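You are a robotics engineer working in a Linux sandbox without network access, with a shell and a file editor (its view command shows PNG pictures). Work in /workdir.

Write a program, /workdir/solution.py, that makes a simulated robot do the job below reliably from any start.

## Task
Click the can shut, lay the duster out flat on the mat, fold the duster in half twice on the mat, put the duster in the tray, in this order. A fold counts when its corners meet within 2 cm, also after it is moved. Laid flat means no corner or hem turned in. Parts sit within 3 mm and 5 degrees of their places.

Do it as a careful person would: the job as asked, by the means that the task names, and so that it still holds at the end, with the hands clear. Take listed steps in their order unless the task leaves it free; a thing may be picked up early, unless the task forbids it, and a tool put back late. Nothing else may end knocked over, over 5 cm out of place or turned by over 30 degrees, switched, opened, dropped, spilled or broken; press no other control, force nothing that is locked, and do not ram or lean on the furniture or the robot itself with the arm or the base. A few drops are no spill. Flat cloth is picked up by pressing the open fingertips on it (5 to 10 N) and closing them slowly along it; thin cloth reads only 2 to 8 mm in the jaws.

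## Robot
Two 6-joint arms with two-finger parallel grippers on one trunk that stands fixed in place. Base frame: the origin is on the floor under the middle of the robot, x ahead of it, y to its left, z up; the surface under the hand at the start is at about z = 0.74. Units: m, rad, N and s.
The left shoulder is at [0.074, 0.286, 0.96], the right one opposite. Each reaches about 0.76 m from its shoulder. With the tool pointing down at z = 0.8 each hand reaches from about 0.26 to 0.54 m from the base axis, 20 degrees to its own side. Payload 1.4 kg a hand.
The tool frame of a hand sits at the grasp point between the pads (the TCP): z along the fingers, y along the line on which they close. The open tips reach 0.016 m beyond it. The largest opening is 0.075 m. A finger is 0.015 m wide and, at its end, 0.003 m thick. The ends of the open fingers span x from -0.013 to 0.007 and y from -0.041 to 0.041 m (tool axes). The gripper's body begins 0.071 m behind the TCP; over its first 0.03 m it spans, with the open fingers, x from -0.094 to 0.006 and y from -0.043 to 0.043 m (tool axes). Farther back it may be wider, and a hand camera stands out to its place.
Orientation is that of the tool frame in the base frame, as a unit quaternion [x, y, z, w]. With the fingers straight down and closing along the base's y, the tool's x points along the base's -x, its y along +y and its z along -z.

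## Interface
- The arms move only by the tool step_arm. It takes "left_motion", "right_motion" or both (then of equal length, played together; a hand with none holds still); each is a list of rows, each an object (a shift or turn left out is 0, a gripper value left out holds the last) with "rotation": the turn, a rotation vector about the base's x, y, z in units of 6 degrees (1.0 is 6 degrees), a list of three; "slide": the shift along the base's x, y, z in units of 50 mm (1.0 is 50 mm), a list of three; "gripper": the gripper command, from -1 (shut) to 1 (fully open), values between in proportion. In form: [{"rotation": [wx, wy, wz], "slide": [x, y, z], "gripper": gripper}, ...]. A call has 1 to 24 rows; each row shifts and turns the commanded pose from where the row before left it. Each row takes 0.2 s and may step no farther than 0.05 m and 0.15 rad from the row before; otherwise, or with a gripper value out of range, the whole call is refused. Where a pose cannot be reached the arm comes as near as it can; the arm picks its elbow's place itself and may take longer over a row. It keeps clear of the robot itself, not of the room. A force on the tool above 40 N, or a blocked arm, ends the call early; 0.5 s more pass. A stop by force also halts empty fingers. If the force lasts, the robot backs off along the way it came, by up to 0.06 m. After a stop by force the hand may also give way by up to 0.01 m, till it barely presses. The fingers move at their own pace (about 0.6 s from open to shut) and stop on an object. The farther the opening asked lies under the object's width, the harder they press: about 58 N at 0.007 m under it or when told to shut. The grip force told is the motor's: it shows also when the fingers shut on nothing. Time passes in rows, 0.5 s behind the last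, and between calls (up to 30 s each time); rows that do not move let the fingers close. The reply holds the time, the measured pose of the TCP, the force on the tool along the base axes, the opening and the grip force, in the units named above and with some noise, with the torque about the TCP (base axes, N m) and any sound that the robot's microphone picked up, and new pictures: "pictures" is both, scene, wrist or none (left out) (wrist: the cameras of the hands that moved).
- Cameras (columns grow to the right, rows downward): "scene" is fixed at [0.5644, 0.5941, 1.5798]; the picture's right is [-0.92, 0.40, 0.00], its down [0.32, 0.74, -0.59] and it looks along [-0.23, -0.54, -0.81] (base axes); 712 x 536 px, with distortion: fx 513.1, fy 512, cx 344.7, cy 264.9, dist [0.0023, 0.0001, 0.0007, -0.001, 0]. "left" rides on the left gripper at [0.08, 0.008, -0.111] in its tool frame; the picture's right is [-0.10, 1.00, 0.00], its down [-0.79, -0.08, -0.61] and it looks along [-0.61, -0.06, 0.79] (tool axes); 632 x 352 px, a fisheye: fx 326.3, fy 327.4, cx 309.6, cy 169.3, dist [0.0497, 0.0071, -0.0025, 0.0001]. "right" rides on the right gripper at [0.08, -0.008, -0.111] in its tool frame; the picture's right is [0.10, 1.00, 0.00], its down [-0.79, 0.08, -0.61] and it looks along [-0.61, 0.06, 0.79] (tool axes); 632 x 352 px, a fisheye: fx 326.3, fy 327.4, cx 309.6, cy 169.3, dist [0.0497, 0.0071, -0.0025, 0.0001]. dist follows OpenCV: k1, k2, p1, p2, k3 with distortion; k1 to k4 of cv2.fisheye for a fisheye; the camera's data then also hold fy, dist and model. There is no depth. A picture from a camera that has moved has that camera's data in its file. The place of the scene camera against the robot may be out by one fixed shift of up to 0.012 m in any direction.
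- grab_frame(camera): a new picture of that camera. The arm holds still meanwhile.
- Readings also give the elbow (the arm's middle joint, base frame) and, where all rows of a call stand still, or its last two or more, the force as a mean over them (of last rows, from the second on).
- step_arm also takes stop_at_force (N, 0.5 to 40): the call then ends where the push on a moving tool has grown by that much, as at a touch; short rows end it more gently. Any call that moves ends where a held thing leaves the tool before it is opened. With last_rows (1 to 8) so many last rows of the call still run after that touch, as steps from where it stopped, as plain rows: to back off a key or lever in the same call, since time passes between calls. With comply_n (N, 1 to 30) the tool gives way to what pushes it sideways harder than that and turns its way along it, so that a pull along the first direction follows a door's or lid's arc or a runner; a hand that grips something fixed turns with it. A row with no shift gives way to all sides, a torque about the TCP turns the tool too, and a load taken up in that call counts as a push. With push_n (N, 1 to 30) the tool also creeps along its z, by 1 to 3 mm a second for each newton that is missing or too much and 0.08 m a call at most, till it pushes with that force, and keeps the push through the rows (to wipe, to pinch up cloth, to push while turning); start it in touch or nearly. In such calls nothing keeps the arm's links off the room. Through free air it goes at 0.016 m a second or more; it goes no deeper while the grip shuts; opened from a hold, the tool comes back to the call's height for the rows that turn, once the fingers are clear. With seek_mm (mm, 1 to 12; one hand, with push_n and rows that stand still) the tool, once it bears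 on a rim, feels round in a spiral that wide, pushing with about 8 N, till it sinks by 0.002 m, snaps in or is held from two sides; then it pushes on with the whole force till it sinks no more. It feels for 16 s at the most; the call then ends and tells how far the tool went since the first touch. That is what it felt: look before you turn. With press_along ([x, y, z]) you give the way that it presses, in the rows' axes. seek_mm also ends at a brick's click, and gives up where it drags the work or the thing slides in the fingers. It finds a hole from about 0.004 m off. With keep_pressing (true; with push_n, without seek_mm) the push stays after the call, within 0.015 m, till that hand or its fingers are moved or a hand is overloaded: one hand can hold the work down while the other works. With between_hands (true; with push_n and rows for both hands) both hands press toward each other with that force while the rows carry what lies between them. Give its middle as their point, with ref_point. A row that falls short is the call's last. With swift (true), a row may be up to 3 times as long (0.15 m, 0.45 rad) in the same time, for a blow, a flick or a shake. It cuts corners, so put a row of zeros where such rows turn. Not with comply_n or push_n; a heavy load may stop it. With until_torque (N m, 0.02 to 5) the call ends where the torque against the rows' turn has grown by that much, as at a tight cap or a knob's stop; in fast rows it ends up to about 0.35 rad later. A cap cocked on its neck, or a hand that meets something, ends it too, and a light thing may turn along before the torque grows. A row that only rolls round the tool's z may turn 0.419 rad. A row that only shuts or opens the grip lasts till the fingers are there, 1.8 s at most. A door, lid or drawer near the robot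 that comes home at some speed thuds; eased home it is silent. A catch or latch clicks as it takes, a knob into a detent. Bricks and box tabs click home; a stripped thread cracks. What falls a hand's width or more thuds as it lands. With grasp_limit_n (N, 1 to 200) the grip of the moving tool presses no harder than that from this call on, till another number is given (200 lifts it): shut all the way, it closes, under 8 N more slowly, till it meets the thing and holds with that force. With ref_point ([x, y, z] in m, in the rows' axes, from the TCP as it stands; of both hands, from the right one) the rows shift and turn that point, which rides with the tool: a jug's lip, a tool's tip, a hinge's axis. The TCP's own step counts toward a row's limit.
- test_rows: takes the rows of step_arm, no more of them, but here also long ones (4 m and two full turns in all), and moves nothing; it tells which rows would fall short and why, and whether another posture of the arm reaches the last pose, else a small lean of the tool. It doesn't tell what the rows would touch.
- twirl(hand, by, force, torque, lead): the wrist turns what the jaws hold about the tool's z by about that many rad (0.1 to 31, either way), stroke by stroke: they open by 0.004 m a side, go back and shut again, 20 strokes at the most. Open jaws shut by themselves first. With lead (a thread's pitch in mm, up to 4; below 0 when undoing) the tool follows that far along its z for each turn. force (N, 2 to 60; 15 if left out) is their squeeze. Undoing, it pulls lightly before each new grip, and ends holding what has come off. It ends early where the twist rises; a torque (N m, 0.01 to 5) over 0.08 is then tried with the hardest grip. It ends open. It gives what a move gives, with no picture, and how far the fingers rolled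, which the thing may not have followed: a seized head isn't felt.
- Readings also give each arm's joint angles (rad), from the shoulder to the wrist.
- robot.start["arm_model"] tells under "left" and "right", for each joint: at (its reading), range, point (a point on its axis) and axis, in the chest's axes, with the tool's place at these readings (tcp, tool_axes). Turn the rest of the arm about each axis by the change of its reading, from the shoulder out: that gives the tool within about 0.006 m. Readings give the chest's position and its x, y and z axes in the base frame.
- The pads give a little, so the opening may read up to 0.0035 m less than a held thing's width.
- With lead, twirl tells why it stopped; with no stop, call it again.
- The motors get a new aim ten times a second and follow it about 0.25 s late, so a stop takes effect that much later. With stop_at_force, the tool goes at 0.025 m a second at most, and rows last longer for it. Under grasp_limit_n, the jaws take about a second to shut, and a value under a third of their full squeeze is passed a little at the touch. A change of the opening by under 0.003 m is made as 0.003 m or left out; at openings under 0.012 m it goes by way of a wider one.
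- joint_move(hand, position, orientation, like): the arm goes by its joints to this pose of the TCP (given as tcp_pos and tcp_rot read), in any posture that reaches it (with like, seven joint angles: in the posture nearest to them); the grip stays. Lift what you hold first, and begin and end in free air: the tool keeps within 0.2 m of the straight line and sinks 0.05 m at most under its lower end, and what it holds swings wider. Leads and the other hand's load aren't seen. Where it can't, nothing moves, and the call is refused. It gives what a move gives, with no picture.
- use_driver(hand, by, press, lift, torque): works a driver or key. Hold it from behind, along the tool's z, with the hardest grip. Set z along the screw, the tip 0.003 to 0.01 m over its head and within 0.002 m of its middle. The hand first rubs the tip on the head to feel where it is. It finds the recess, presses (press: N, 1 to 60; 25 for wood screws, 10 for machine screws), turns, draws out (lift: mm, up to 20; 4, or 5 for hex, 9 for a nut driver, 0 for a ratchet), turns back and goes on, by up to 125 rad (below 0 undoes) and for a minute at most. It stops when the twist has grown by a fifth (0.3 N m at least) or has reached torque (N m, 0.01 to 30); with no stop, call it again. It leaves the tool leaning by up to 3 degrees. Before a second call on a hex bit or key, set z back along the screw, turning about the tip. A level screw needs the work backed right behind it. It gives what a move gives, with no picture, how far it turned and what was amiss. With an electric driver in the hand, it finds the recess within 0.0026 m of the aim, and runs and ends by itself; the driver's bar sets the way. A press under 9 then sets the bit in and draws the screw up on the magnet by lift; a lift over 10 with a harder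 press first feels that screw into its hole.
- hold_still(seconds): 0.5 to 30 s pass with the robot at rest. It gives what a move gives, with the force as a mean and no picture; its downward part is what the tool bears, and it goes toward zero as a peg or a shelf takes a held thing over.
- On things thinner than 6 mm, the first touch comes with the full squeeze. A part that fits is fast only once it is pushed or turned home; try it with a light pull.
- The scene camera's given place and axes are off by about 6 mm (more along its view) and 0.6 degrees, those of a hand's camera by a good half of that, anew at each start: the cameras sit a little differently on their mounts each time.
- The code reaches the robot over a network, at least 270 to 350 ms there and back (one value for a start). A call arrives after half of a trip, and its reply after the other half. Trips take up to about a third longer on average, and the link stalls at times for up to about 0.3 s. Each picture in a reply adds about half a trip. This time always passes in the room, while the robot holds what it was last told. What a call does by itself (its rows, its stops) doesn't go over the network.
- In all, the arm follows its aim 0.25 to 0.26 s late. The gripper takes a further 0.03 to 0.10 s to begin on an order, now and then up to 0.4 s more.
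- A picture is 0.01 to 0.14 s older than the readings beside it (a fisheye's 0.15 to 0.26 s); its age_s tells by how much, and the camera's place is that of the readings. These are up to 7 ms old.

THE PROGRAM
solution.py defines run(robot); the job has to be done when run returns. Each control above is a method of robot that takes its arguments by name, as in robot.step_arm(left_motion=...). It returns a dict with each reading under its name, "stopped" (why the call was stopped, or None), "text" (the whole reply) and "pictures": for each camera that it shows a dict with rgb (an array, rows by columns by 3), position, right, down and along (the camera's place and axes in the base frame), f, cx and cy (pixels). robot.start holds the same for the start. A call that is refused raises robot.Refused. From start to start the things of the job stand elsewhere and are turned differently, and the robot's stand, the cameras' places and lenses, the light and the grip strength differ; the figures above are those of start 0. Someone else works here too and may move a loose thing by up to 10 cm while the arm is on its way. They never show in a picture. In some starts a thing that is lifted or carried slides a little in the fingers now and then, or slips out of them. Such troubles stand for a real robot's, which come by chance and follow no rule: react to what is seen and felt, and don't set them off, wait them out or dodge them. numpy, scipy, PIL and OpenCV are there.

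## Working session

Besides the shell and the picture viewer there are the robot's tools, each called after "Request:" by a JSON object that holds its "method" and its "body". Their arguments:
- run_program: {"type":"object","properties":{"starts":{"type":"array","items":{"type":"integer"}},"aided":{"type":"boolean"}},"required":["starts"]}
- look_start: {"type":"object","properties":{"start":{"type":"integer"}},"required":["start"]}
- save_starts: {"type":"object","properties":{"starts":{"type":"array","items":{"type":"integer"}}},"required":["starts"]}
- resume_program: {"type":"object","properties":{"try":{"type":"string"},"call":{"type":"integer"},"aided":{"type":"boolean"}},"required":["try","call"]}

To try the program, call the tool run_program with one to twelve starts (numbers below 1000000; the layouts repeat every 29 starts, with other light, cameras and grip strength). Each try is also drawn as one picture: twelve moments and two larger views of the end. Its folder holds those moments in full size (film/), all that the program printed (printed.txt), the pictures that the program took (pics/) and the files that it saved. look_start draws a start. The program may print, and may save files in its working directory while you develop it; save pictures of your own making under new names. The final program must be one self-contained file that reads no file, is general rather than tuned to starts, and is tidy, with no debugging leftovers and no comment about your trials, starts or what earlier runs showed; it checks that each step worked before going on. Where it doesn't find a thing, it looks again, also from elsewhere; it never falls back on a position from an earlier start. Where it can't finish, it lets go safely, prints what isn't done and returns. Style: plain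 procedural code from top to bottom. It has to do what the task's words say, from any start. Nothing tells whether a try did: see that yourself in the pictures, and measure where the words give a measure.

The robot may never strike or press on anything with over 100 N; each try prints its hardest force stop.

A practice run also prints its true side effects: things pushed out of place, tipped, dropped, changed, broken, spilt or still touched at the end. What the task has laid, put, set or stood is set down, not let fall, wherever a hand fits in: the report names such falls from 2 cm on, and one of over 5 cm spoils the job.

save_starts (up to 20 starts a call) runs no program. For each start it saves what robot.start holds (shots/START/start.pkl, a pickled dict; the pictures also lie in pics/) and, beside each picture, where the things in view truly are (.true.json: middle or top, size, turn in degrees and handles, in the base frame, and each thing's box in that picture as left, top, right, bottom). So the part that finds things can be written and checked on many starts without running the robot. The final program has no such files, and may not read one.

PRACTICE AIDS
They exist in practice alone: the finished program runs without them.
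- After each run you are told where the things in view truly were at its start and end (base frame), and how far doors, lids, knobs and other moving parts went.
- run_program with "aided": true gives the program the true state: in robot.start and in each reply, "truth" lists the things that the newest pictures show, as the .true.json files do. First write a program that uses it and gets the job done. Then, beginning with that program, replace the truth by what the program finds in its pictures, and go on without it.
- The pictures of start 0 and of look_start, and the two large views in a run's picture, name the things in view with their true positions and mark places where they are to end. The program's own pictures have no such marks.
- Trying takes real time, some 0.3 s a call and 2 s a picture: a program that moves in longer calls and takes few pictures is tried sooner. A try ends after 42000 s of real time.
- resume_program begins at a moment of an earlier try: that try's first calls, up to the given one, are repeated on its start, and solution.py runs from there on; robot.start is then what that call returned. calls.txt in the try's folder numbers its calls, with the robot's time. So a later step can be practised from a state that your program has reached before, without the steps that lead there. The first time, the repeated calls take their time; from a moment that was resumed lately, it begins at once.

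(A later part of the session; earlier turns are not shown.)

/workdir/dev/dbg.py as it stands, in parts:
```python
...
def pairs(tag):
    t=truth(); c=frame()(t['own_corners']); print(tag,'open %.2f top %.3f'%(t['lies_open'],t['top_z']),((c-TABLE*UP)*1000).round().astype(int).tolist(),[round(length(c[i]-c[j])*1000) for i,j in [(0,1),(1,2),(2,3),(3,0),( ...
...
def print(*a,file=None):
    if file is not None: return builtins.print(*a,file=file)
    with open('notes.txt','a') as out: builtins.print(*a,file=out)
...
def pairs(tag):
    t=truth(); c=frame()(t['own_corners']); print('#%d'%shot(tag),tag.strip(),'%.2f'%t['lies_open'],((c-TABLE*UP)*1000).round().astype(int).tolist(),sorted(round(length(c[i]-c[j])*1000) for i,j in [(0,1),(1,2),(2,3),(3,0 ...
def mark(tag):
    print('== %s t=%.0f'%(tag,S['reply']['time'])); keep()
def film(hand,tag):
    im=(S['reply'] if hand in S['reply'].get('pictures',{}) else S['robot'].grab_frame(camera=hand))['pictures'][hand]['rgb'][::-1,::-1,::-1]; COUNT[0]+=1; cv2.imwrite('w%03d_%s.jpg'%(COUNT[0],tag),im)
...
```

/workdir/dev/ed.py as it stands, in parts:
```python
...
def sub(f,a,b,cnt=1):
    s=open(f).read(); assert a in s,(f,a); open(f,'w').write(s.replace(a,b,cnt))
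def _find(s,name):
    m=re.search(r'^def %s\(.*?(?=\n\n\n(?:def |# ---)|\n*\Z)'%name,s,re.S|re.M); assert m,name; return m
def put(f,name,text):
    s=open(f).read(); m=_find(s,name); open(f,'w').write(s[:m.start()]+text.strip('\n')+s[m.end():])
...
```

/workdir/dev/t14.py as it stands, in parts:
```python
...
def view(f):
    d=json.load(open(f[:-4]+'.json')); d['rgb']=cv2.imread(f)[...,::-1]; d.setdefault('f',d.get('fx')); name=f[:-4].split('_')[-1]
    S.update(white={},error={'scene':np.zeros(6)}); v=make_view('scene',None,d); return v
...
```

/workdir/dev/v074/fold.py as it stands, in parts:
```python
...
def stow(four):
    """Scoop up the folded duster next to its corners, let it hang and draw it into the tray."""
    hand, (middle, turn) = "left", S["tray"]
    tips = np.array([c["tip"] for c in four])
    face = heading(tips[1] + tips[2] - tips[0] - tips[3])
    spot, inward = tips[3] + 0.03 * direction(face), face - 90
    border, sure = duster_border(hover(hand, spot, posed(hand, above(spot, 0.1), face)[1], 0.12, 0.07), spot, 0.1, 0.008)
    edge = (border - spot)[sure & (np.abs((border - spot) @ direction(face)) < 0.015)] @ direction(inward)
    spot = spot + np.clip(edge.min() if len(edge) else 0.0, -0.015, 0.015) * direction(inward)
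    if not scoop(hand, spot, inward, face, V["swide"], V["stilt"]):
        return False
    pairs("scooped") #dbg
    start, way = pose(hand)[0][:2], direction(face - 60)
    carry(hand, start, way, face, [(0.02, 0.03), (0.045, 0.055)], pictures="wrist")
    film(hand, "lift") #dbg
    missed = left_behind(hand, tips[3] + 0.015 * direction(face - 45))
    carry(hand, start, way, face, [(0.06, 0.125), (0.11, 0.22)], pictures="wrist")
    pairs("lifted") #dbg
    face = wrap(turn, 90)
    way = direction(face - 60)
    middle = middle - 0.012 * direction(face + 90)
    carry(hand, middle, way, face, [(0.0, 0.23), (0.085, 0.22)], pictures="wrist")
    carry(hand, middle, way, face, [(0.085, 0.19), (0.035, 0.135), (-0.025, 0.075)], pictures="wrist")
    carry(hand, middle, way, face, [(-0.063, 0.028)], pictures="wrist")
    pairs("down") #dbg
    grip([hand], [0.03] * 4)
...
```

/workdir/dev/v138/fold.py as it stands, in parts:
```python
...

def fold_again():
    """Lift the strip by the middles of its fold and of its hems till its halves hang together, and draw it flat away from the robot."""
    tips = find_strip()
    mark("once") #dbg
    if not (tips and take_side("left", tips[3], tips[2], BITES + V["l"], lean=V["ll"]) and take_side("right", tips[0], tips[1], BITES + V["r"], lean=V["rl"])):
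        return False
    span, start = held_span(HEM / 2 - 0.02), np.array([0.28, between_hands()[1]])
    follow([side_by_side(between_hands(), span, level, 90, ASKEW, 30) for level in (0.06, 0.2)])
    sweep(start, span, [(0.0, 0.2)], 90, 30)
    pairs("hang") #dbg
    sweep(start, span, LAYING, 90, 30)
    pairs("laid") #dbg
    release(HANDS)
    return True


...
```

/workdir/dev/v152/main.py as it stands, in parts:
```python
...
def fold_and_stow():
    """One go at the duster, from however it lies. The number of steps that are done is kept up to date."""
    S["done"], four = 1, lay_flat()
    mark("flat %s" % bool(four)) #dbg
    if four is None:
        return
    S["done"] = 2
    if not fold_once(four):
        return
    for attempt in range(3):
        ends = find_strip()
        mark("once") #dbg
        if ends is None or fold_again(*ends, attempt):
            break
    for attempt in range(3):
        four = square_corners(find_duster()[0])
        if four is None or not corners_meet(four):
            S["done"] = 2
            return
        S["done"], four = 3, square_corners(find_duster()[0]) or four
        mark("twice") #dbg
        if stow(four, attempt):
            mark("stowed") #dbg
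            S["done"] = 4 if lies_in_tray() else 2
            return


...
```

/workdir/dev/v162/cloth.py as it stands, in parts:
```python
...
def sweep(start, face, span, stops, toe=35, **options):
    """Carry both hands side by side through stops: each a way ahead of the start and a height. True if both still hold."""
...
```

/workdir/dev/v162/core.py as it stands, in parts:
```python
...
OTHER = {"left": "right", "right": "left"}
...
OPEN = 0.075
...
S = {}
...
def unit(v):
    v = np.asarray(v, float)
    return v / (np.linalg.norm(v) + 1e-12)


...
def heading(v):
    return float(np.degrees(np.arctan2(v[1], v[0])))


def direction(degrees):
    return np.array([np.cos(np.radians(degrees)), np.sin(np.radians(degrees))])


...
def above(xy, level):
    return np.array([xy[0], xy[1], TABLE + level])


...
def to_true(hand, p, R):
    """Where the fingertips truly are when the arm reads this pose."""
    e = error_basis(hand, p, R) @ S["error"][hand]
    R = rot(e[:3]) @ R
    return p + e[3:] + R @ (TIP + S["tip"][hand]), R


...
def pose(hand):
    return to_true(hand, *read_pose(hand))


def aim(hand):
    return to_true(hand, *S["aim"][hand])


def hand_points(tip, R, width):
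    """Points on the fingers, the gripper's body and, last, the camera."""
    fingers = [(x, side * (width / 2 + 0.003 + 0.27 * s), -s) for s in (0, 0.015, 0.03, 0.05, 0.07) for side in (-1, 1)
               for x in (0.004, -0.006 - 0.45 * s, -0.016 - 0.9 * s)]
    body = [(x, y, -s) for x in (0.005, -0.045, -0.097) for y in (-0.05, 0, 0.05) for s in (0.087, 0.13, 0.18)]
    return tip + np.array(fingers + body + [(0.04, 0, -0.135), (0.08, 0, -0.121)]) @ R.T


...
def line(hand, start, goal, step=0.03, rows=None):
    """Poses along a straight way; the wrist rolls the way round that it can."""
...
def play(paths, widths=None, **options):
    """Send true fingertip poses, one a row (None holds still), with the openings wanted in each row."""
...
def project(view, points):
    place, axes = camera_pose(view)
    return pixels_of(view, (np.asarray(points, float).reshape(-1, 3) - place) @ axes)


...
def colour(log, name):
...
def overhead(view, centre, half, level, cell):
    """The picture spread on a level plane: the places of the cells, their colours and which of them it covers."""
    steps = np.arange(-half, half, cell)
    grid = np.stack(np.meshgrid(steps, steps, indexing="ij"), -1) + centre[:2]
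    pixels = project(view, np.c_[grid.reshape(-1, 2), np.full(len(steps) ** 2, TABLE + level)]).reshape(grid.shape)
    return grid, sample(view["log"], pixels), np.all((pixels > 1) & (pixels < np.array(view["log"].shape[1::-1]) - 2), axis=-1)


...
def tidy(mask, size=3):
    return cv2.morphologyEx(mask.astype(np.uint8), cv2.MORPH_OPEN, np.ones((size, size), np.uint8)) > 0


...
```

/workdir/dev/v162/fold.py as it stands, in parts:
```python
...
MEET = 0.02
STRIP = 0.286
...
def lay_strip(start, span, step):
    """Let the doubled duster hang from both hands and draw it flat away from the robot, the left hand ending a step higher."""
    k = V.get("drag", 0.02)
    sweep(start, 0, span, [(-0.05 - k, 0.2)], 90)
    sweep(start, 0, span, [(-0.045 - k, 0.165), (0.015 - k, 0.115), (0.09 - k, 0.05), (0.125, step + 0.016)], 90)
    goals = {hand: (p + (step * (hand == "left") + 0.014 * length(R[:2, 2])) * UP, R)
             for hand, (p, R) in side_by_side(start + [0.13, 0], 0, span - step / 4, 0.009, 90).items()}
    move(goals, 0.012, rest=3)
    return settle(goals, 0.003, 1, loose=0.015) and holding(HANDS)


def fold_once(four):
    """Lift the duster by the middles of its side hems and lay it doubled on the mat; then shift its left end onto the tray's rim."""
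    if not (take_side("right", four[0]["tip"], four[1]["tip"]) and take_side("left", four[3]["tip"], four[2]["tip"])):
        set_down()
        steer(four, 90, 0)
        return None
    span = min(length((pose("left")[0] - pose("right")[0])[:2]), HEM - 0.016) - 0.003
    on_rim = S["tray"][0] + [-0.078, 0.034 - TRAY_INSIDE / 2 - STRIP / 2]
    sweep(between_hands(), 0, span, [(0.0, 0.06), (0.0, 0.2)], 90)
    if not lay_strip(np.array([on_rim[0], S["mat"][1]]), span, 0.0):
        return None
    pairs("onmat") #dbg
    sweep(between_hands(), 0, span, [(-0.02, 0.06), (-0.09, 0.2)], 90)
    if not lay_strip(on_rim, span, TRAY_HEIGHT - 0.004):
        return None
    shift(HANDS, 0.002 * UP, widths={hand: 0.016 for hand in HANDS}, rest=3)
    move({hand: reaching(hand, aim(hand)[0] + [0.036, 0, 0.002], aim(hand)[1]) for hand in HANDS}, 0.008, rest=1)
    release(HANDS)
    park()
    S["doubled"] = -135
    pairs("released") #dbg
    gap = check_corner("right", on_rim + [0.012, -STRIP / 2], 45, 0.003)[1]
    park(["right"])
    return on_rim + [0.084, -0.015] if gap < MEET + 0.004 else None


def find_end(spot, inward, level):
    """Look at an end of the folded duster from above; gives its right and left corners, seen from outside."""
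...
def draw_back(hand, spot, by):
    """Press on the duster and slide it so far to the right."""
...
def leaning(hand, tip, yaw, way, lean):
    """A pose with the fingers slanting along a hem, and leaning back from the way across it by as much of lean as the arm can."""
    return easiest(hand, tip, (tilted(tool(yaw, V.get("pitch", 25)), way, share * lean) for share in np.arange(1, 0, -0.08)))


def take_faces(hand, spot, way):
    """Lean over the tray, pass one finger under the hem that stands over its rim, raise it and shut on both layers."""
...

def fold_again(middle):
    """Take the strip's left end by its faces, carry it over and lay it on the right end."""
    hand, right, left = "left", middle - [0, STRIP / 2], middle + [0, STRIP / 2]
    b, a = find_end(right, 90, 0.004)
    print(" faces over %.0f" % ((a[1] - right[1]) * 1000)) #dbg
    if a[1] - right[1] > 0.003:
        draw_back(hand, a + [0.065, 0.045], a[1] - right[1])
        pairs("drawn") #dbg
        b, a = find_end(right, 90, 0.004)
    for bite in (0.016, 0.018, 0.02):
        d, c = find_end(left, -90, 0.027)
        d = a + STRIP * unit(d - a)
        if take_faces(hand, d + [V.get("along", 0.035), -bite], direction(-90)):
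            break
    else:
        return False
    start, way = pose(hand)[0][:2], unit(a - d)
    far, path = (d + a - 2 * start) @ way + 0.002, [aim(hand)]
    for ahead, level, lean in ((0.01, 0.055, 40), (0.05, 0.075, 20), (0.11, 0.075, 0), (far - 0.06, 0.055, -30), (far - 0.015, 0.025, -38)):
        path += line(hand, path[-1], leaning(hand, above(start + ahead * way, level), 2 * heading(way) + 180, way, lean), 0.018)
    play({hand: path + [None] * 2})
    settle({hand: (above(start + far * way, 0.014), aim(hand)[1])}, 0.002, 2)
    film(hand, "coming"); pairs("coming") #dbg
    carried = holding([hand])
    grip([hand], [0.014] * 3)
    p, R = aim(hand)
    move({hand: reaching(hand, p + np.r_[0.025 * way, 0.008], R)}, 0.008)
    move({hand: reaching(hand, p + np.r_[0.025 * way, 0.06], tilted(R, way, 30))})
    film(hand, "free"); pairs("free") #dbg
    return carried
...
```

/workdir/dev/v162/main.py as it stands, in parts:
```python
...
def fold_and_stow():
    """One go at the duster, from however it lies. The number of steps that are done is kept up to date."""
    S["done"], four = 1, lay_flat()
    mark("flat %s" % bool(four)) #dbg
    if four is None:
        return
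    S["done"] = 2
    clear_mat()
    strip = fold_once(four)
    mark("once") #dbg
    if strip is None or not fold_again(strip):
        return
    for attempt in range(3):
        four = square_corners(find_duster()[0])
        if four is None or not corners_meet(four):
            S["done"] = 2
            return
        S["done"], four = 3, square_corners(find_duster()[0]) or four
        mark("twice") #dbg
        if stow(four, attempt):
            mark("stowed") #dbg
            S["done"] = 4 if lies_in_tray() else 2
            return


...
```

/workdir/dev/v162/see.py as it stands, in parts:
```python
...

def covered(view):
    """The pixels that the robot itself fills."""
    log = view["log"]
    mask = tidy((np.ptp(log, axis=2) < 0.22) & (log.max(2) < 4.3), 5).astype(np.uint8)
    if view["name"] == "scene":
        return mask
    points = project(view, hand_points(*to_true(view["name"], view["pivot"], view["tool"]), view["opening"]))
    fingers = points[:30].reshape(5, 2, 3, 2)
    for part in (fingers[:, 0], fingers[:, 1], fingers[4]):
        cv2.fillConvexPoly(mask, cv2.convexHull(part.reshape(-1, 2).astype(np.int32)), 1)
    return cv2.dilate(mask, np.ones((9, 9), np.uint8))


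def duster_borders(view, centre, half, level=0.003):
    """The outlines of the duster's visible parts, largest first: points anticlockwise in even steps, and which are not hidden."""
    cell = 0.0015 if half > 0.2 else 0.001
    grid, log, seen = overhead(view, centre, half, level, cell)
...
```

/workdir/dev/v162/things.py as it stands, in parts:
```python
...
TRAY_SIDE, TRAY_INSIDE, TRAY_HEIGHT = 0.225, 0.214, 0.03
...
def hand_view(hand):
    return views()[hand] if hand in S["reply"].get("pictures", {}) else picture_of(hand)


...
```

```bash
cd /workdir/dev; cat things.py tray.py; cat dbg.py 2>/dev/null | head -150
```

```text
# ---------------------------------------------------------------- finding things

CAN = {"colour": "wax", "radius": 0.0255, "height": 0.038}
LID = {"colour": "greenish", "radius": 0.0285, "height": 0.012}
TRAY_SIDE, TRAY_INSIDE, TRAY_HEIGHT = 0.225, 0.214, 0.03


def ring_mean(image, inner, outer):
    steps = np.arange(-int(outer), int(outer) + 1)
    far = np.hypot(*np.meshgrid(steps, steps))
    kernel = ((far >= inner) & (far <= outer)).astype(np.float32)
    return cv2.filter2D(image.astype(np.float32), -1, kernel / kernel.sum())


def find_disc(view, disc, centre, reach, level=None, beside=(0, 0)):
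    """The middle of a round top within reach of one point and clear of another, and how much of its rim shows (0 to 1)."""
    cell = 0.002 if reach > 0.2 else 0.001 if reach > 0.03 else 0.0005
    level, place = level or disc["height"], camera_pose(view)[0]
    grid, log, seen = overhead(view, centre, reach + disc["radius"] + 0.02, level, cell)
    log = cv2.GaussianBlur(log, (0, 0), 0.8)
    toward, drop = (place[:2] - centre[:2]) / cell, disc["height"] / (place[2] - TABLE - level + disc["height"])
    gx, gy = (cv2.Sobel(log, -1, *order) / (8000 * cell) for order in ((0, 1), (1, 0)))
    radius, score = disc["radius"] / cell, np.zeros(seen.shape, np.float32)
    for angle in range(0, 180, 6):
        c, s = direction(angle)
        edge = np.linalg.norm(c * gx + s * gy, axis=2) - np.linalg.norm(c * gy - s * gx, axis=2)
        edge = (np.clip(edge, 0, None) / (np.abs(edge) + 0.04) * seen).astype(np.float32)
        for spoke in (radius * direction(angle), -radius * direction(angle)):
            foot = reach < 0.03 and (toward - spoke) @ spoke > 0
            rims = [(spoke, 0.4), (spoke + drop * (toward - spoke), 0.6)] if foot else [(spoke, 1.0)]
            for (x, y), weight in rims:
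                score += weight / 60 * cv2.warpAffine(edge, np.float32([[1, 0, -y], [0, 1, -x]]), edge.shape)
    paint = colour(log, disc["colour"]) & seen
    score *= (ring_mean(paint, 0, 0.85 * radius) > 0.45) & (np.linalg.norm(grid - centre[:2], axis=2) < reach)
    score *= np.linalg.norm(grid - beside, axis=2) > 0.04
    if disc is CAN:
        score *= 1 - ring_mean(paint, 1.15 * radius, 1.35 * radius)
    best = np.unravel_index(score.argmax(), score.shape)
    near = np.clip(score - 0.85 * score[best], 0, None) * (np.linalg.norm(grid - grid[best], axis=2) < 0.005) + 1e-12
    return np.tensordot(near, grid, 2) / near.sum(), float(score[best])


def filled(mask):
    """A mask with the holes and bays of its parts filled in."""
    whole = np.zeros(mask.shape, np.uint8)
    for contour in cv2.findContours(mask.astype(np.uint8), cv2.RETR_EXTERNAL, cv2.CHAIN_APPROX_SIMPLE)[0]:
        cv2.fillConvexPoly(whole, cv2.convexHull(contour), 1)
    return whole > 0


def find_tray(view):
    """The tray's middle and turn, or None if the view does not show all of it."""
    cell, centre = 0.002, S["mat"][:2] + [0, 0.25]
    grid, foot, _ = overhead(view, centre, 0.36, 0.002, cell)
    _, rim, seen = overhead(view, centre, 0.36, TRAY_HEIGHT, cell)
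    for part in blobs(tidy(filled(colour(foot, "blue")) & filled(colour(rim, "blue") & seen)), 0.01 / cell ** 2):
        middle, size, turn = cv2.minAreaRect(grid[part].astype(np.float32))
        if np.abs(np.array(size) - TRAY_SIDE).max() < 0.022:
            return np.array(middle), wrap(turn, 90)
    return None


def ring(centre, radius, top):
    return np.array([above(centre + radius * direction(a), top) for a in range(0, 360, 15)])


def clutter(view, centre, reach):
    """Posts on the coloured things that lie round a point."""
    grid, log, seen = overhead(view, centre, reach, 0.005, 0.003)
    mask = tidy((np.ptp(log, axis=2) > 0.45) & (log.max(2) > 4) & ~colour(log, "green") & seen, 2)
    return np.c_[grid[mask], np.where(colour(log, "yellow")[mask], TABLE + 0.06, TABLE + 0.03)][::2]


def hand_view(hand):
    return views()[hand] if hand in S["reply"].get("pictures", {}) else picture_of(hand)


def viewpoint(xy, R, distance):
    return above(xy, 0.0) - distance * R[:, 2] + 0.5 * max(0, distance - 0.06) * R[:, 0]


def hover(hand, xy, R, distance, width=OPEN):
    """Look at a point from this far back along the fingers."""
    travel({hand: reaching(hand, viewpoint(xy, R, distance), R)}, 0.1, {hand: width}, pictures="wrist")
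    return hand_view(hand)


def overlook(hand, xy, distance=0.26):
    """Look down on a point from high up, leaning no more than the arm needs."""
    turns = [tool(heading(xy - shoulder(hand)[:2]) + off, pitch) for pitch in range(0, 45, 5) for off in (0, -45, 45, -90, 90)]
    return hover(hand, xy, max(turns, key=lambda R: min(0.2, margin(hand, viewpoint(xy, R, distance), R))), distance)


def search(disc, hand, **options):
    """Find a disc in the scene picture, or else by sweeping the hand's camera over the table."""
    centre = S["mat"][:2] + [0, -0.2]
    xy, score = find_disc(look(), disc, centre, 0.4, **options)
    for spot in centre + [(-0.08, -0.05), (0.06, -0.05), (-0.08, -0.25), (0.0, 0.12)]:
        if score > 0.35:
            break
        xy, score = find_disc(overlook(hand, spot, 0.2), disc, spot, 0.22, **options)
    return xy if score > 0.35 else None


def search_tray():
    """Find the tray in the scene picture, or else from high above with the left hand's camera."""
    tray = find_tray(look())
    for dx, dy in ((0.0, 0.3), (-0.06, 0.25), (0.06, 0.35)):
        if tray is None:
            tray = find_tray(overlook("left", S["mat"][:2] + [dx, dy]))
    return tray


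def tray_posts(middle, turn):
    along = np.linspace(-1, 1, 21)[:, None]
    return np.array([above(xy, TRAY_HEIGHT) for a in turn + np.arange(0, 360, 90)
                     for xy in middle + TRAY_SIDE / 2 * (direction(a) + along * direction(a + 90))])


# ---------------------------------------------------------------- the tray

def wall_grip(tray, wall, along, flip, lean):
    """The hand's pose on one of the tray's walls."""
    middle, turn = tray
    xy = middle + (TRAY_SIDE / 2 - 0.003) * direction(turn + wall) + along * direction(turn + wall + 90)
    return above(xy, 0.013), tool(turn + wall + flip, lean)


def slide_tray(tray, goal, posts):
    """Slide the tray by one wall; gives the hand's poses at the start and the end, or None."""
    hand = "left"
    goal = goal[0], tray[1] + wrap(goal[1] - tray[1], 90)

    def cost(choice):
        poses = [wall_grip(place, *choice) for place in (tray, goal)]
        return (abs(choice[1]) * 10 + abs(choice[3]) / 20 + 30 * max(0, 0.3 - min(margin(hand, *p) for p in poses))
                + sum(abs(wrap(heading(-R[:, 0]) - heading(p - shoulder(hand)))) / 180 for p, R in poses)
                + 150 * max(0, 0.03 - min(clearance(hand_points(*p, 0.045), posts) for p in poses)))

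    choice = min(((wall, along, flip, lean) for wall in (0, 90, 180, 270) for along in (-0.06, 0, 0.06)
                  for flip in (-90, 90) for lean in (0, 10, 20)), key=cost)
    p, R = wall_grip(tray, *choice)
    travel({hand: (p + 0.035 * UP, R)}, widths={hand: 0.045})
    settle({hand: (p + 0.03 * UP, R)}, 0.004)
    if not (shift([hand], -0.028 * UP, 0.005, stop_at_force=8) and settle({hand: (p, R)}, 0.003)):
        return None
    grip([hand], [0], grasp_limit_n=25)
    if not 0.0015 < opening(hand) < 0.012:
        return None
    before, off = pose(hand), aim(hand)[0] - pose(hand)[0]
    rows = int(max(length(goal[0] - tray[0]) / 0.015, abs(goal[1] - tray[1]) / 4)) + 1
    path = [wall_grip((tray[0] + t * (goal[0] - tray[0]), tray[1] + t * (goal[1] - tray[1])), *choice) for t in np.arange(1, rows + 1) / rows]
    play({hand: [(q + off * UP, Q) for q, Q in path] + [None] * 2})
    settle({hand: path[-1]}, 0.004, 1)
    return before, pose(hand)


def move_tray(goal, posts, tolerance):
    """Bring the tray to a place, looking after each slide. The place that it came from is kept."""
    slid = None
    for attempt in range(5):
        tray = search_tray()
        if tray is None:
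            park()
            continue
        if slid and "tray_home" not in S:
            (p0, R0), (p1, R1) = slid
            back = R0 @ R1.T
            S["tray_home"] = p0[:2] + back[:2, :2] @ (tray[0] - p1[:2]), tray[1] + heading(back[:, 0])
        S["tray"], place = tray, goal(tray)
        if length(place[0] - tray[0]) < tolerance and abs(wrap(place[1] - tray[1], 90)) < 6:
            return True
        if attempt < 4:
            slid = slide_tray(tray, place, posts)
            grip(["left"], [0.045] * 2, grasp_limit_n=200)
            shift(["left"], 0.06 * UP, 0.02)
            park()
    return False


def clear_mat():
    """Slide the tray off the mat, to its left."""
    x, y, turn, _, half = S["mat"]
    return move_tray(lambda tray: (np.array([0.385, y + half + 0.142]), np.degrees(turn)), np.zeros((0, 3)), 0.012)
import time, pickle, os
np.set_printoptions(precision=3, suppress=True, linewidth=170)
T0 = time.time()
def truth(name="duster"):
    for cam in ("scene", "right", "left"):
        g = S["robot"].grab_frame(camera=cam); r = [t for t in g["truth"] if t["name"] == name]
        if cam == "scene": LAST[:] = [g["pictures"][cam]]
        if r: return r[0]
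    return {"centre": None}
def frame():
    m = np.array([t for t in S["robot"].start["truth"] if t["name"] == "mat"][0]["top"]) if "off" not in S else None
    if m is not None: S["off"] = m
    return lambda p: np.r_[S["mat"][:2], 0] + (np.array(p) - S["off"] * [1, 1, 0]) @ rot([0, 0, S["mat"][2]]).T
def cloth(tag=""):
    t = truth(); c = frame()(t["own_corners"])
    d = [round(float(np.linalg.norm(c[i] - c[j])), 3) for i, j in [(0, 1), (1, 2), (2, 3), (3, 0), (0, 2), (1, 3)]]
    print("%.0f" % S["reply"]["time"], tag, c.round(3).tolist(), t["lies_open"], t["top_z"], d)
    return c
def show(tag, hands=HANDS):
    r = S["reply"]
    print("%.0f %s" % (r["time"], tag), *["%s p%s aim%s f%s o%.4f" % (h[0], pose(h)[0], aim(h)[0], r[h + "_wrist_force"], r[h + "_opening"]) for h in hands], (r["stopped"] or "")[24:90])
def keep():
    pickle.dump({k: v for k, v in S.items() if k not in ("robot", "reply")}, open("state.pkl", "wb"))
def restore(robot, name):
    robot.start["pictures"] = robot.grab_frame(camera="scene")["pictures"]; begin(robot); a = S["aim"]
    S.update(pickle.load(open("/workdir/runs/%s/state.pkl" % name, "rb"))); [restart(h) for h in HANDS]
def both(x,yc,w,h,yaw=25,step=0.025,least=15,**o):
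    move({hd: posed(hd,above((x,yc+w/2*SIDE[hd]),h),-yaw*SIDE[hd],least,65) for hd in HANDS},step,**o)
def note(tag):
    c = frame()(truth()["own_corners"]); 
    print("%.0f"%S["reply"]["time"], tag, (c*100).round(0).astype(int).tolist(), *["%s%s %.1f"%(h[0],(pose(h)[0]*100).round(0).astype(int).tolist(),opening(h)*1000) for h in HANDS if opening(h)<0.03])
    return c
def dists(c): return [round(length(c[i]-c[j])*100) for i,j in [(0,1),(1,2),(2,3),(3,0),(0,2),(1,3)]]
def startno(): return int(os.getcwd().split('start')[-1])
def true_corners(): return frame()(truth()['own_corners'])
def report(tag):
    t=truth(); c=frame()(t['own_corners']); print(tag,'open %.2f top %.3f'%(t['lies_open'],t['top_z']),dists(c)); return c,frame()(t['centre']),t['lies_open']
import sys
_play=play
def play(paths,widths=None,**o):
    ok=_play(paths,widths,**o); r=S['reply']; f=sys._getframe(1); names=[]
    while f and len(names)<3:
        if f.f_code.co_name not in ('move','shift','grip','<genexpr>'): names.append(f.f_code.co_name)
        f=f.f_back
    with open('log.txt','a') as out:
        print('%.0f'%r['time'],'<'.join(names[:2]),*['%s %s d%s y%.0f p%.0f r%.1f f%s o%.1f'%(h[0],np.round((pose(h)[0]-TABLE*UP)*1000).astype(int),np.round((aim(h)[0]-pose(h)[0])*1000).astype(int),heading(pose(h)[1][:,1])-90,np.degrees(np.arcsin(-pose(h)[1][2,0])),np.degrees(np.arcsin(pose(h)[1][2,1])),np.round(r[h+'_wrist_force']).astype(int),opening(h)*1000) for h in paths],'STOP '+r['stopped'][:110] if r['stopped'] else '',r.get('heard') or '',*[l[:150] for l in r['text'].split('\n') if not l.startswith(('left_','right_','left joints','right joints','time','chest','stopped','heard')) and 'picture' not in l and l.strip()],file=out)
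    return ok
def pairs(tag):
    t=truth(); c=frame()(t['own_corners']); print(tag,'open %.2f top %.3f'%(t['lies_open'],t['top_z']),((c-TABLE*UP)*1000).round().astype(int).tolist(),[round(length(c[i]-c[j])*1000) for i,j in [(0,1),(1,2),(2,3),(3,0),(0,2),(1,3)]]); return c
import builtins
def print(*a,file=None):
    if file is not None: return builtins.print(*a,file=file)
    with open('notes.txt','a') as out: builtins.print(*a,file=out)
LAST=[]; COUNT=[0]
def shot(tag):
    v=make_view('scene',S['reply'],LAST[0]); size=315; c=S['mat'][:2]+[-0.01,0.03]; g=np.linspace(0.25,-0.25,size); X,Y=np.meshgrid(c[0]+g,c[1]+g,indexing='ij')
    px=project(v,np.c_[X.ravel(),Y.ravel(),np.full(X.size,TABLE+0.003)]).reshape(size,size,2); COUNT[0]+=1
    cv2.imwrite('s%03d_%s.jpg'%(COUNT[0],tag.strip().replace(' ','_').replace('?','')),sample(v['rgb'],px)[:,:,::-1]); return COUNT[0]
def report(tag):
    t=truth(); c=frame()(t['own_corners']); print('#%d'%shot('%s %.2f'%(tag,t['lies_open'])),tag.strip(),'%.2f'%t['lies_open'],dists(c),'z',np.round((c[:,2]-TABLE)*100).astype(int)); return c
def pairs(tag):
    t=truth(); c=frame()(t['own_corners']); print('#%d'%shot(tag),tag.strip(),'%.2f'%t['lies_open'],((c-TABLE*UP)*1000).round().astype(int).tolist(),sorted(round(length(c[i]-c[j])*1000) for i,j in [(0,1),(1,2),(2,3),(3,0),(0,2),(1,3)])); return c
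def mark(tag):
    print('== %s t=%.0f'%(tag,S['reply']['time'])); keep()
def film(hand,tag):
    im=(S['reply'] if hand in S['reply'].get('pictures',{}) else S['robot'].grab_frame(camera=hand))['pictures'][hand]['rgb'][::-1,::-1,::-1]; COUNT[0]+=1; cv2.imwrite('w%03d_%s.jpg'%(COUNT[0],tag),im)
def pairs(tag):
    t=truth(); c=frame()(t['own_corners']); c=c[np.argsort(c[:,1])]
    print('#%d'%shot(tag),tag.strip(),'%.2f'%t['lies_open'],((c-TABLE*UP)*1000).round().astype(int).tolist(),[d for d in sorted(round(length(c[i]-c[j])*1000) for i,j in [(0,1),(1,2),(2,3),(3,0),(0,2),(1,3)]) if d<200][-2:]); return c
def pop_queue():
    L=open('/workdir/dev/queue.txt').read().strip().split('\n'); open('/workdir/dev/queue.txt','w').write('\n'.join(L[1:]+L[:1])); return eval(L[0])
def peek(hand, tag, tip, inward):
    v = hover(hand, tip + 0.015 * direction(inward), posed(hand, above(tip, 0.06), inward)[1], 0.06, OPEN); c = pairs(tag + hand[0])
    pickle.dump(({k: x for k, x in v.items() if k != "log"}, {k: x for k, x in S.items() if k in ("error", "tip", "mat", "white", "tray")}, c, tip, inward), open("p%03d_%s.pkl" % (COUNT[0], tag), "wb"))
DBG=[]
def keep_view(v, hand, tag, tip, gap, inward, level):
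    tag='once' if level>0.02 else 'tray' if level>0.01 else 'twice' if level>0.005 else 'once'; c = pairs(tag + hand[0]); print(' gap %.0f e%d'%(gap*1000,DBG[4] if DBG else -1))
    pickle.dump(({k: x for k, x in v.items() if k != "log"}, {k: x for k, x in S.items() if k in ("error", "tip", "mat", "white", "tray")}, c, tip, inward), open("p%03d_%s.pkl" % (COUNT[0], tag), "wb"))
_fold_once=fold_once
def fold_once(four):
    c=true_corners(); S['roles']=[int(np.argmin(np.linalg.norm(c[:,:2]-four[k]['point'],axis=1))) for k in (1,0,3,2)]; return _fold_once(four)
def pairs(tag):
    t=truth(); c=frame()(t['own_corners']); c=c[S.get('roles',np.argsort(c[:,2]))]
    print('#%d'%shot(tag),tag.strip(),'%.2f'%t['lies_open'],((c-TABLE*UP)*1000).round().astype(int).tolist()); return c
def closeup(hand, c, tag):
    spot=c["point"]+0.02*direction(c["inward"]); yaw=heading(spot-shoulder(hand)[:2]); yaw+=np.clip(wrap(c["inward"]-yaw),-60,60)
    v=hover(hand, spot+0.02*direction(yaw), posed(hand, above(spot,0.08), yaw)[1], 0.07); t=true_corners(); k=np.argmin(np.linalg.norm(t[:,:2]-c["point"],axis=1))
    im=v["rgb"][...,::-1].copy(); u,w=project(v,t[k])[0]; cv2.circle(im,(int(u),int(w)),2,(0,0,255),-1); u,w=project(v,above(spot,0))[0]
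    COUNT[0]+=1; cv2.imwrite("s%03d_%s.jpg"%(COUNT[0],tag),cv2.resize(cv2.getRectSubPix(im,(200,200),(float(u),float(w)))[::-1,::-1],(315,315)))
    print("#%d"%COUNT[0],tag,((t[k]-TABLE*UP)*1000).round(),"diag %.0f"%(length(t[k]-t[k-2])*1000))
def side_truth(v, hand, tag, tip, inward):
    c=true_corners()[S["roles"]]; c=c[:2] if hand=="right" else c[2:]; COUNT[0]+=1
    pickle.dump(({k: x for k, x in v.items() if k != "log"}, {k: x for k, x in S.items() if k in ("error", "tip", "mat", "white", "tray")}, c, tip, inward), open("p%03d_%s.pkl" % (COUNT[0], tag), "wb"))
    cv2.imwrite('w%03d_%s.jpg'%(COUNT[0],tag),v['rgb'][::-1,::-1,::-1]); return c.mean(0)[:2]
```

```bash
cd /workdir/dev; grep -n "def lift_clear" -A22 v152/fold.py; grep -n "def fold_again" -A60 v152/fold.py | head -90; cat ed.py rel.py fl.py
```

```text
145:def lift_clear(hand, way, yaw, place, thickness):
146-    """Lift what was scooped up off its place; if it is too thin for all layers, or one stays lying there, lay it back."""
147-    start = pose(hand)[0][:2]
148-    if opening(hand) > thickness:
149-        carry(hand, start, way, yaw, [(0.025, 0.03), (0.06, 0.055)], pictures="wrist")
150-        _, log, seen = overhead(hand_view(hand), place, 0.008, 0.002, 0.002)
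151-        print(" behind %.2f seen %.2f" % (colour(log, "yellow").mean(), seen.mean())); film(hand, "lift"); pairs("lifted") #dbg
152-        if holding([hand]) and (colour(log, "yellow") & seen).sum() < 0.4 * seen.sum() + 3:
153-            return True
154-        carry(hand, start, way, yaw, [(0.025, 0.03)])
155-    carry(hand, start, way, yaw, [(0.0, 0.014)])
156-    let_go(hand, -way)
157-    iron(hand, start - 0.045 * way, heading(-way))
158-    return False
159-
160-
161-def fold_again(right, left, attempt):
162-    """Scoop up the strip's left end, carry it over to just short of the right end and smooth its hem out."""
163-    hand, face, width = "left", heading(left - right), (0.046, 0.056, 0.046)[attempt]
164-    (d, c), (b, a) = find_end(left, face + 180, face - 90), find_end(right, face, face - 90)
165-    goal = a + 0.002 * unit(a - b)
166-    yaw, way, spot = heading(c - d), unit(goal - d), d + (0.42, 0.4, 0.5)[attempt] * (c - d)
167-    if not (scoop(hand, spot, yaw, 0.0019, width, dict(PRESS, push_n=12))
161:def fold_again(right, left, attempt):
162-    """Scoop up the strip's left end, carry it over to just short of the right end and smooth its hem out."""
163-    hand, face, width = "left", heading(left - right), (0.046, 0.056, 0.046)[attempt]
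164-    (d, c), (b, a) = find_end(left, face + 180, face - 90), find_end(right, face, face - 90)
165-    goal = a + 0.002 * unit(a - b)
166-    yaw, way, spot = heading(c - d), unit(goal - d), d + (0.42, 0.4, 0.5)[attempt] * (c - d)
167-    if not (scoop(hand, spot, yaw, 0.0019, width, dict(PRESS, push_n=12))
168-            and lift_clear(hand, way, yaw, spot + 0.016 * way, (0.0034, 0.0034, 0.0)[attempt])):
169-        return False
170-    start, yaw = S["pinched"], 2 * heading(way) + 180 - yaw
171-    far = (d + goal - 2 * start) @ way - 0.004
172-    carry(hand, start, way, yaw, [(0.11, 0.07), (far - 0.06, 0.055), (far - 0.015, 0.022)])
173-    settle({hand: (above(start + far * way, 0.014), aim(hand)[1])}, 0.002, 2)
174-    film(hand, "coming"); pairs("coming") #dbg
175-    let_go(hand, way)
176-    for share in (0.55, 0.18):
177-        iron(hand, a + share * (b - a) - 0.008 * way, heading(way))
178-    return True
179-
180-
181-def square_corners(border, face=0.0):
182-    """An outline's corners if it is that of the duster folded twice, else None."""
183-    print("square? %.3f" % area_of(border), np.array(cv2.minAreaRect(border.astype(np.float32))[1]) if len(border) else [0]); pairs(" truly") #dbg
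184-    if 0.21 < area_of(border) < 0.3 and all(0.13 < side < 0.18 for side in cv2.minAreaRect(border.astype(np.float32))[1]):
185-        return four_corners(border, face)[0]
186-    return None
187-
188-
189-def stow(four, attempt):
190-    """Take the folded duster by its closed corner, where all layers pull alike, and draw it over the rim into the tray."""
191-    hand, width = "left", (0.047, 0.052, 0.047)[attempt]
192-    S["tray"] = search_tray() or S["tray"]
193-    face, spot = heading(four[2]["tip"] - four[0]["tip"]), four[2]["point"]
194-    view = hover(hand, spot + 0.02 * direction(face - 90), posed(hand, above(spot, 0), face - 90, most=40)[1], 0.08)
195-    corner = outermost(duster_borders(view, spot, 0.1, 0.005), face, spot, 0.04)
196-    if corner is None or not scoop(hand, corner["point"], face - 90, 0.0024, width, dict(PRESS, push_n=9.5)):
197-        return False
198-    pairs("scooped") #dbg
199-    if opening(hand) < (0.0028, 0.0024, 0.0015)[attempt]:
200-        release([hand], 0.04)
201-        return False
202-    carry(hand, pose(hand)[0][:2], direction(face), face - 90, [(0.0, 0.03), (0.01, 0.045)])
203-    middle, face = S["tray"][0], wrap(S["tray"][1], 90) + 50
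204-    carry(hand, middle, direction(face), face - 90, [(-0.15, 0.07), (-0.06, 0.09), (0.01, 0.09)])
205-    pairs("rim") #dbg
206-    if not holding([hand]):
207-        return False
208-    carry(hand, middle, direction(face), face - 90, [(0.04, 0.03), (0.058, 0.01)])
209-    release([hand], 0.04)
210-    return True
211-
212-
213-def lies_in_tray():
214-    """Whether the duster lies in the tray as a small square whose corners meet."""
215-    set_down()
216-    middle, turn = S["tray"]
217-    four = square_corners(duster_border(overlook("left", middle, 0.2), middle, 0.19, 0.01)[0], turn)
218-    return (four is not None and length((four[0]["tip"] + four[2]["tip"]) / 2 - middle) < 0.035
219-            and check_corner("left", four[0]["tip"], heading(four[2]["tip"] - four[0]["tip"]), 0.012)[1] < S["meet"])
import re
def sub(f,a,b,cnt=1):
    s=open(f).read(); assert a in s,(f,a); open(f,'w').write(s.replace(a,b,cnt))
def _find(s,name):
    m=re.search(r'^def %s\(.*?(?=\n\n\n(?:def |# ---)|\n*\Z)'%name,s,re.S|re.M); assert m,name; return m
def put(f,name,text):
    s=open(f).read(); m=_find(s,name); open(f,'w').write(s[:m.start()]+text.strip('\n')+s[m.end():])
def cut(f,name):
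    s=open(f).read(); m=_find(s,name); open(f,'w').write(s[:m.start()-3]+s[m.end():]); return m.group(0)
def after(f,name,text):
    s=open(f).read(); m=_find(s,name); open(f,'w').write(s[:m.end()]+'\n\n\n'+text.strip('\n')+s[m.end():])
import sys,glob,re,numpy as np
# rel.py RUN [starts]: corner offsets per stage, compact; order LR UR UL LL
for r in ['/workdir/runs/%s_start%s'%(sys.argv[1],s) for s in sys.argv[2:]] or sorted(glob.glob('/workdir/runs/%s_*'%sys.argv[1]),key=lambda r:int(r.split('start')[1])):
    out=[]
    for l in open(r+'/notes.txt'):
        m=re.match(r'#(\d+) (\w+) ([\d.]+) (\[\[.*\]\])',l); l=l.rstrip()
        if m and m.group(2) not in ('truly','lifted','coming','released'):
            c=np.array(eval(m.group(4))); f=lambda v:'%d,%d,%d'%tuple(v); t=m.group(2)
            if t=='oncer': out.append('R '+f(c[1]-c[0]))
            elif t=='onmat': out.append('mat R '+f(c[1]-c[0])+' L '+f(c[2]-c[3]))
            elif t=='hang': out.append('h%d,%d,%d'%tuple(c[1:,2]-c[0,2]))
            elif t=='oncel': out.append('L '+f(c[2]-c[3]))
            else:
                d=c[:,None]-c[None]; out.append('%s %d/%d'%(t[:5],np.linalg.norm(d[...,:2],axis=2).max(),np.linalg.norm(d,axis=2).max())+(' ('+' '.join(f(v) for v in c[1:]-c[0])+')' if t not in ('scooped','raised','rim','down','home') else ''))
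        elif l.startswith(' gap'): out[-1]+=re.sub(r' \(.*\)| e0$','',l).replace('gap ','g')
        elif l.startswith(' faces'): out.append('F'+l[7:])
        elif l.startswith(' scoop'): out.append('o'+l.split()[-1])
        elif l.startswith(' middle'): out.append('m%s%s/%s'%(l.split()[1],l.split()[3],l.split()[5]))
        elif l.startswith(' ridge'): out.append(re.sub(' +',' ',l[7:].replace('surplus ','s').replace('got ','@').replace('in ','i')).replace('[ ','['))
        elif l.startswith(' behind') and float(l.split()[1])>0.3: out.append('BEHIND')
        elif l.startswith('== flat'): out.append('\n  '+l[3:].replace('True ',''))
        elif re.match('strip|square',l): out.append(l[:2]+str([round(float(x)*1000) for x in re.search(r'\[(.*?)\]',l).group(1).split()]).replace(' ',''))
        elif re.match(r'Not|The |{',l): out.append(l[:90] if l[0]=='{' else l[:15])
    print('---',r.split('start')[1],'|'.join(out))
import sys,glob,re
# fl.py RUN [starts]: course of laying flat
for r in ['/workdir/runs/%s_start%s'%(sys.argv[1],s) for s in sys.argv[2:]] or sorted(glob.glob('/workdir/runs/%s_*'%sys.argv[1]),key=lambda r:int(r.split('start')[1])):
    out=[]
    for l in open(r+'/notes.txt'):
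        m=re.match(r'#(\d+) truly t=(\d+) ([\d.]+)',l)
        if m: out.append('#%s@%s %s%s'%(m.group(1),m.group(2),m.group(3)[1:],'/'+seen[1:4] if float(m.group(3))>0.8 else ''))
        elif l.startswith('flat?'): seen=l.split()[1]
        elif l.startswith(' side'): out.append(l.split()[1])
        elif ' hang ' in l: out.append('h%d'%min(map(int,re.findall(r'\d+',l.split(' z ')[1]))))
        elif l.startswith(' regrip'): out.append('rg')
        elif l.startswith(' crept'): out.append('c')
        elif ' wedge ' in l: out.append('w')
        elif l.startswith(' pinch') and l.split()[-1] in ('0.0','0.1'): out.append('x')
        elif l.startswith('== flat'): out.append('FLAT' if 'True' in l else 'NO')
        elif l.startswith('== can'): out.append('can'+l.split('t=')[1].strip())
    print('---',r.split('start')[1],' '.join(out))
```

```bash
cd /workdir/dev; cat > /tmp/e.py <<'EOF'
exec(open('ed.py').read())
put('see.py','covered','''
def covered(view):
    """The pixels that the robot itself fills."""
    log = view["log"]
    grey = tidy((np.ptp(log, axis=2) < 0.22) & (log.max(2) < 4.3), 5).astype(np.uint8)
    if view["name"] == "scene":
        return grey

    def hull(pixels):
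        return cv2.fillConvexPoly(np.zeros_like(grey), cv2.convexHull(pixels.reshape(-1, 2).astype(np.int32)), 1)

    other = project(view, hand_points(*pose(OTHER[view["name"]]), OPEN))
    own = project(view, hand_points(*to_true(view["name"], view["pivot"], view["tool"]), view["opening"]))[:30].reshape(5, 2, 3, 2)
    mask = grey & cv2.dilate(hull(other), np.ones((31, 31), np.uint8)) | hull(own[:, 0]) | hull(own[:, 1]) | hull(own[4])
    return cv2.dilate(mask, np.ones((9, 9), np.uint8))
''')
sub('fold.py','''    hand, right, left = "left", middle - [0, STRIP / 2], middle + [0, STRIP / 2]
    b, a = find_end(right, 90, 0.004)
    print(" faces over %.0f" % ((a[1] - right[1]) * 1000)) #dbg
    if a[1] - right[1] > 0.003:
        draw_back(hand, a + [0.065, 0.045], a[1] - right[1])
        pairs("drawn") #dbg
        b, a = find_end(right, 90, 0.004)
    for bite in (0.016, 0.018, 0.02):
        d, c = find_end(left, -90, 0.027)
        d = a + STRIP * unit(d - a)
        if take_faces(hand, d + [V.get("along", 0.035), -bite], direction(-90)):
            break
''','''    hand, (middle, turn) = "left", S["tray"]
    rim = middle + (TRAY_SIDE + TRAY_INSIDE) / 4 * direction(turn - 90) - [0, 0.035 * np.radians(turn)]
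    right = rim - [0, 0.2725]
    for attempt in range(4):
        b, a = find_end(right + [0, 0.015], 90, 0.004)
        print(" faces over %.0f" % ((a[1] - right[1]) * 1000)) #dbg
        if a[1] - right[1] < 0.004 or attempt == 3:
            break
        draw_back(hand, a + [0.065, 0.045], a[1] - right[1] + 0.004)
        c = pairs("drawn"); print(" faces L", np.round((c[2:] - above(rim, 0))[:, 1:] * 1000).astype(int).tolist()) #dbg
    for inside in (0.0055, 0.004, 0.002):
        d, c = find_end(rim + [0, 0.012], -90, 0.027)
        d = a + STRIP * unit(d - a)
        if take_faces(hand, np.array([d[0] + V.get("along", 0.035), rim[1] + inside]), direction(-90)):
            break
''')
sub('fold.py','def fold_again(middle):','def fold_again():')
sub('fold.py','''    return on_rim + [0.084, -0.015] if gap < MEET + 0.004 else None''','''    return gap < MEET + 0.004''')
s=open('fold.py').read(); m=_find(s,'fold_once'); s=s[:m.start()]+m.group(0).replace('return None','return False')+s[m.end():]; open('fold.py','w').write(s)
sub('main.py','''    strip = fold_once(four)
    mark("once") #dbg
    if strip is None or not fold_again(strip):
        return
''','''    if not fold_once(four):
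        return
    mark("once") #dbg
    if not fold_again():
        return
''')
sub('fold.py','''    far, path = (d + a - 2 * start) @ way + 0.002, [aim(hand)]
    for ahead, level, lean in ((0.01, 0.055, 40), (0.05, 0.075, 20), (0.11, 0.075, 0), (far - 0.06, 0.055, -30), (far - 0.015, 0.025, -38)):
        path += line(hand, path[-1], leaning(hand, above(start + ahead * way, level), 2 * heading(way) + 180, way, lean), 0.018)
    play({hand: path + [None] * 2})
''','''    far = (d + a - 2 * start) @ way + 0.002

    def swing(stops, **options):
        path = [aim(hand)]
        for ahead, level, lean in stops:
            path += line(hand, path[-1], leaning(hand, above(start + ahead * way, level), 2 * heading(way) + 180, way, lean), 0.018)
        play({hand: path + [None] * 2}, **options)

    swing([(0.01, 0.055, 40), (0.05, 0.075, 20), (0.09, 0.075, 5)], pictures="wrist")
    _, log, seen = overhead(hand_view(hand), start + 0.008 * way, 0.012, 0.02, 0.002)
    print(" faces behind %.2f/%.2f" % (colour(log, "yellow").mean(), seen.mean())); film(hand, "lift"); pairs("lifted") #dbg
    swing([(0.11, 0.075, 0), (far - 0.06, 0.055, -30), (far - 0.015, 0.025, -38)])
''')
sub('fold.py','''    k = V.get("drag", 0.02)
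    sweep(start, 0, span, [(-0.05 - k, 0.2)], 90)
    sweep(start, 0, span, [(-0.045 - k, 0.165), (0.015 - k, 0.115), (0.09 - k, 0.05), (0.125, step + 0.016)], 90)
''','''    sweep(start, 0, span, [(-0.07, 0.2)], 90)
    sweep(start, 0, span, [(-0.065, 0.165), (-0.005, 0.115), (0.07, 0.05), (0.125, step + 0.016)], 90)
''')
EOF
python3 /tmp/e.py; cat > e51.py <<'EOF'
V={}; LIMIT=600
def setup(): V.update(high=0.055); print(V)
EOF
./m.sh e51.py
```

```text
dups ['play', 'fold_once', 'report', 'pairs']
shadow cloth in layer_gap
undefined run {'refusal'}
```

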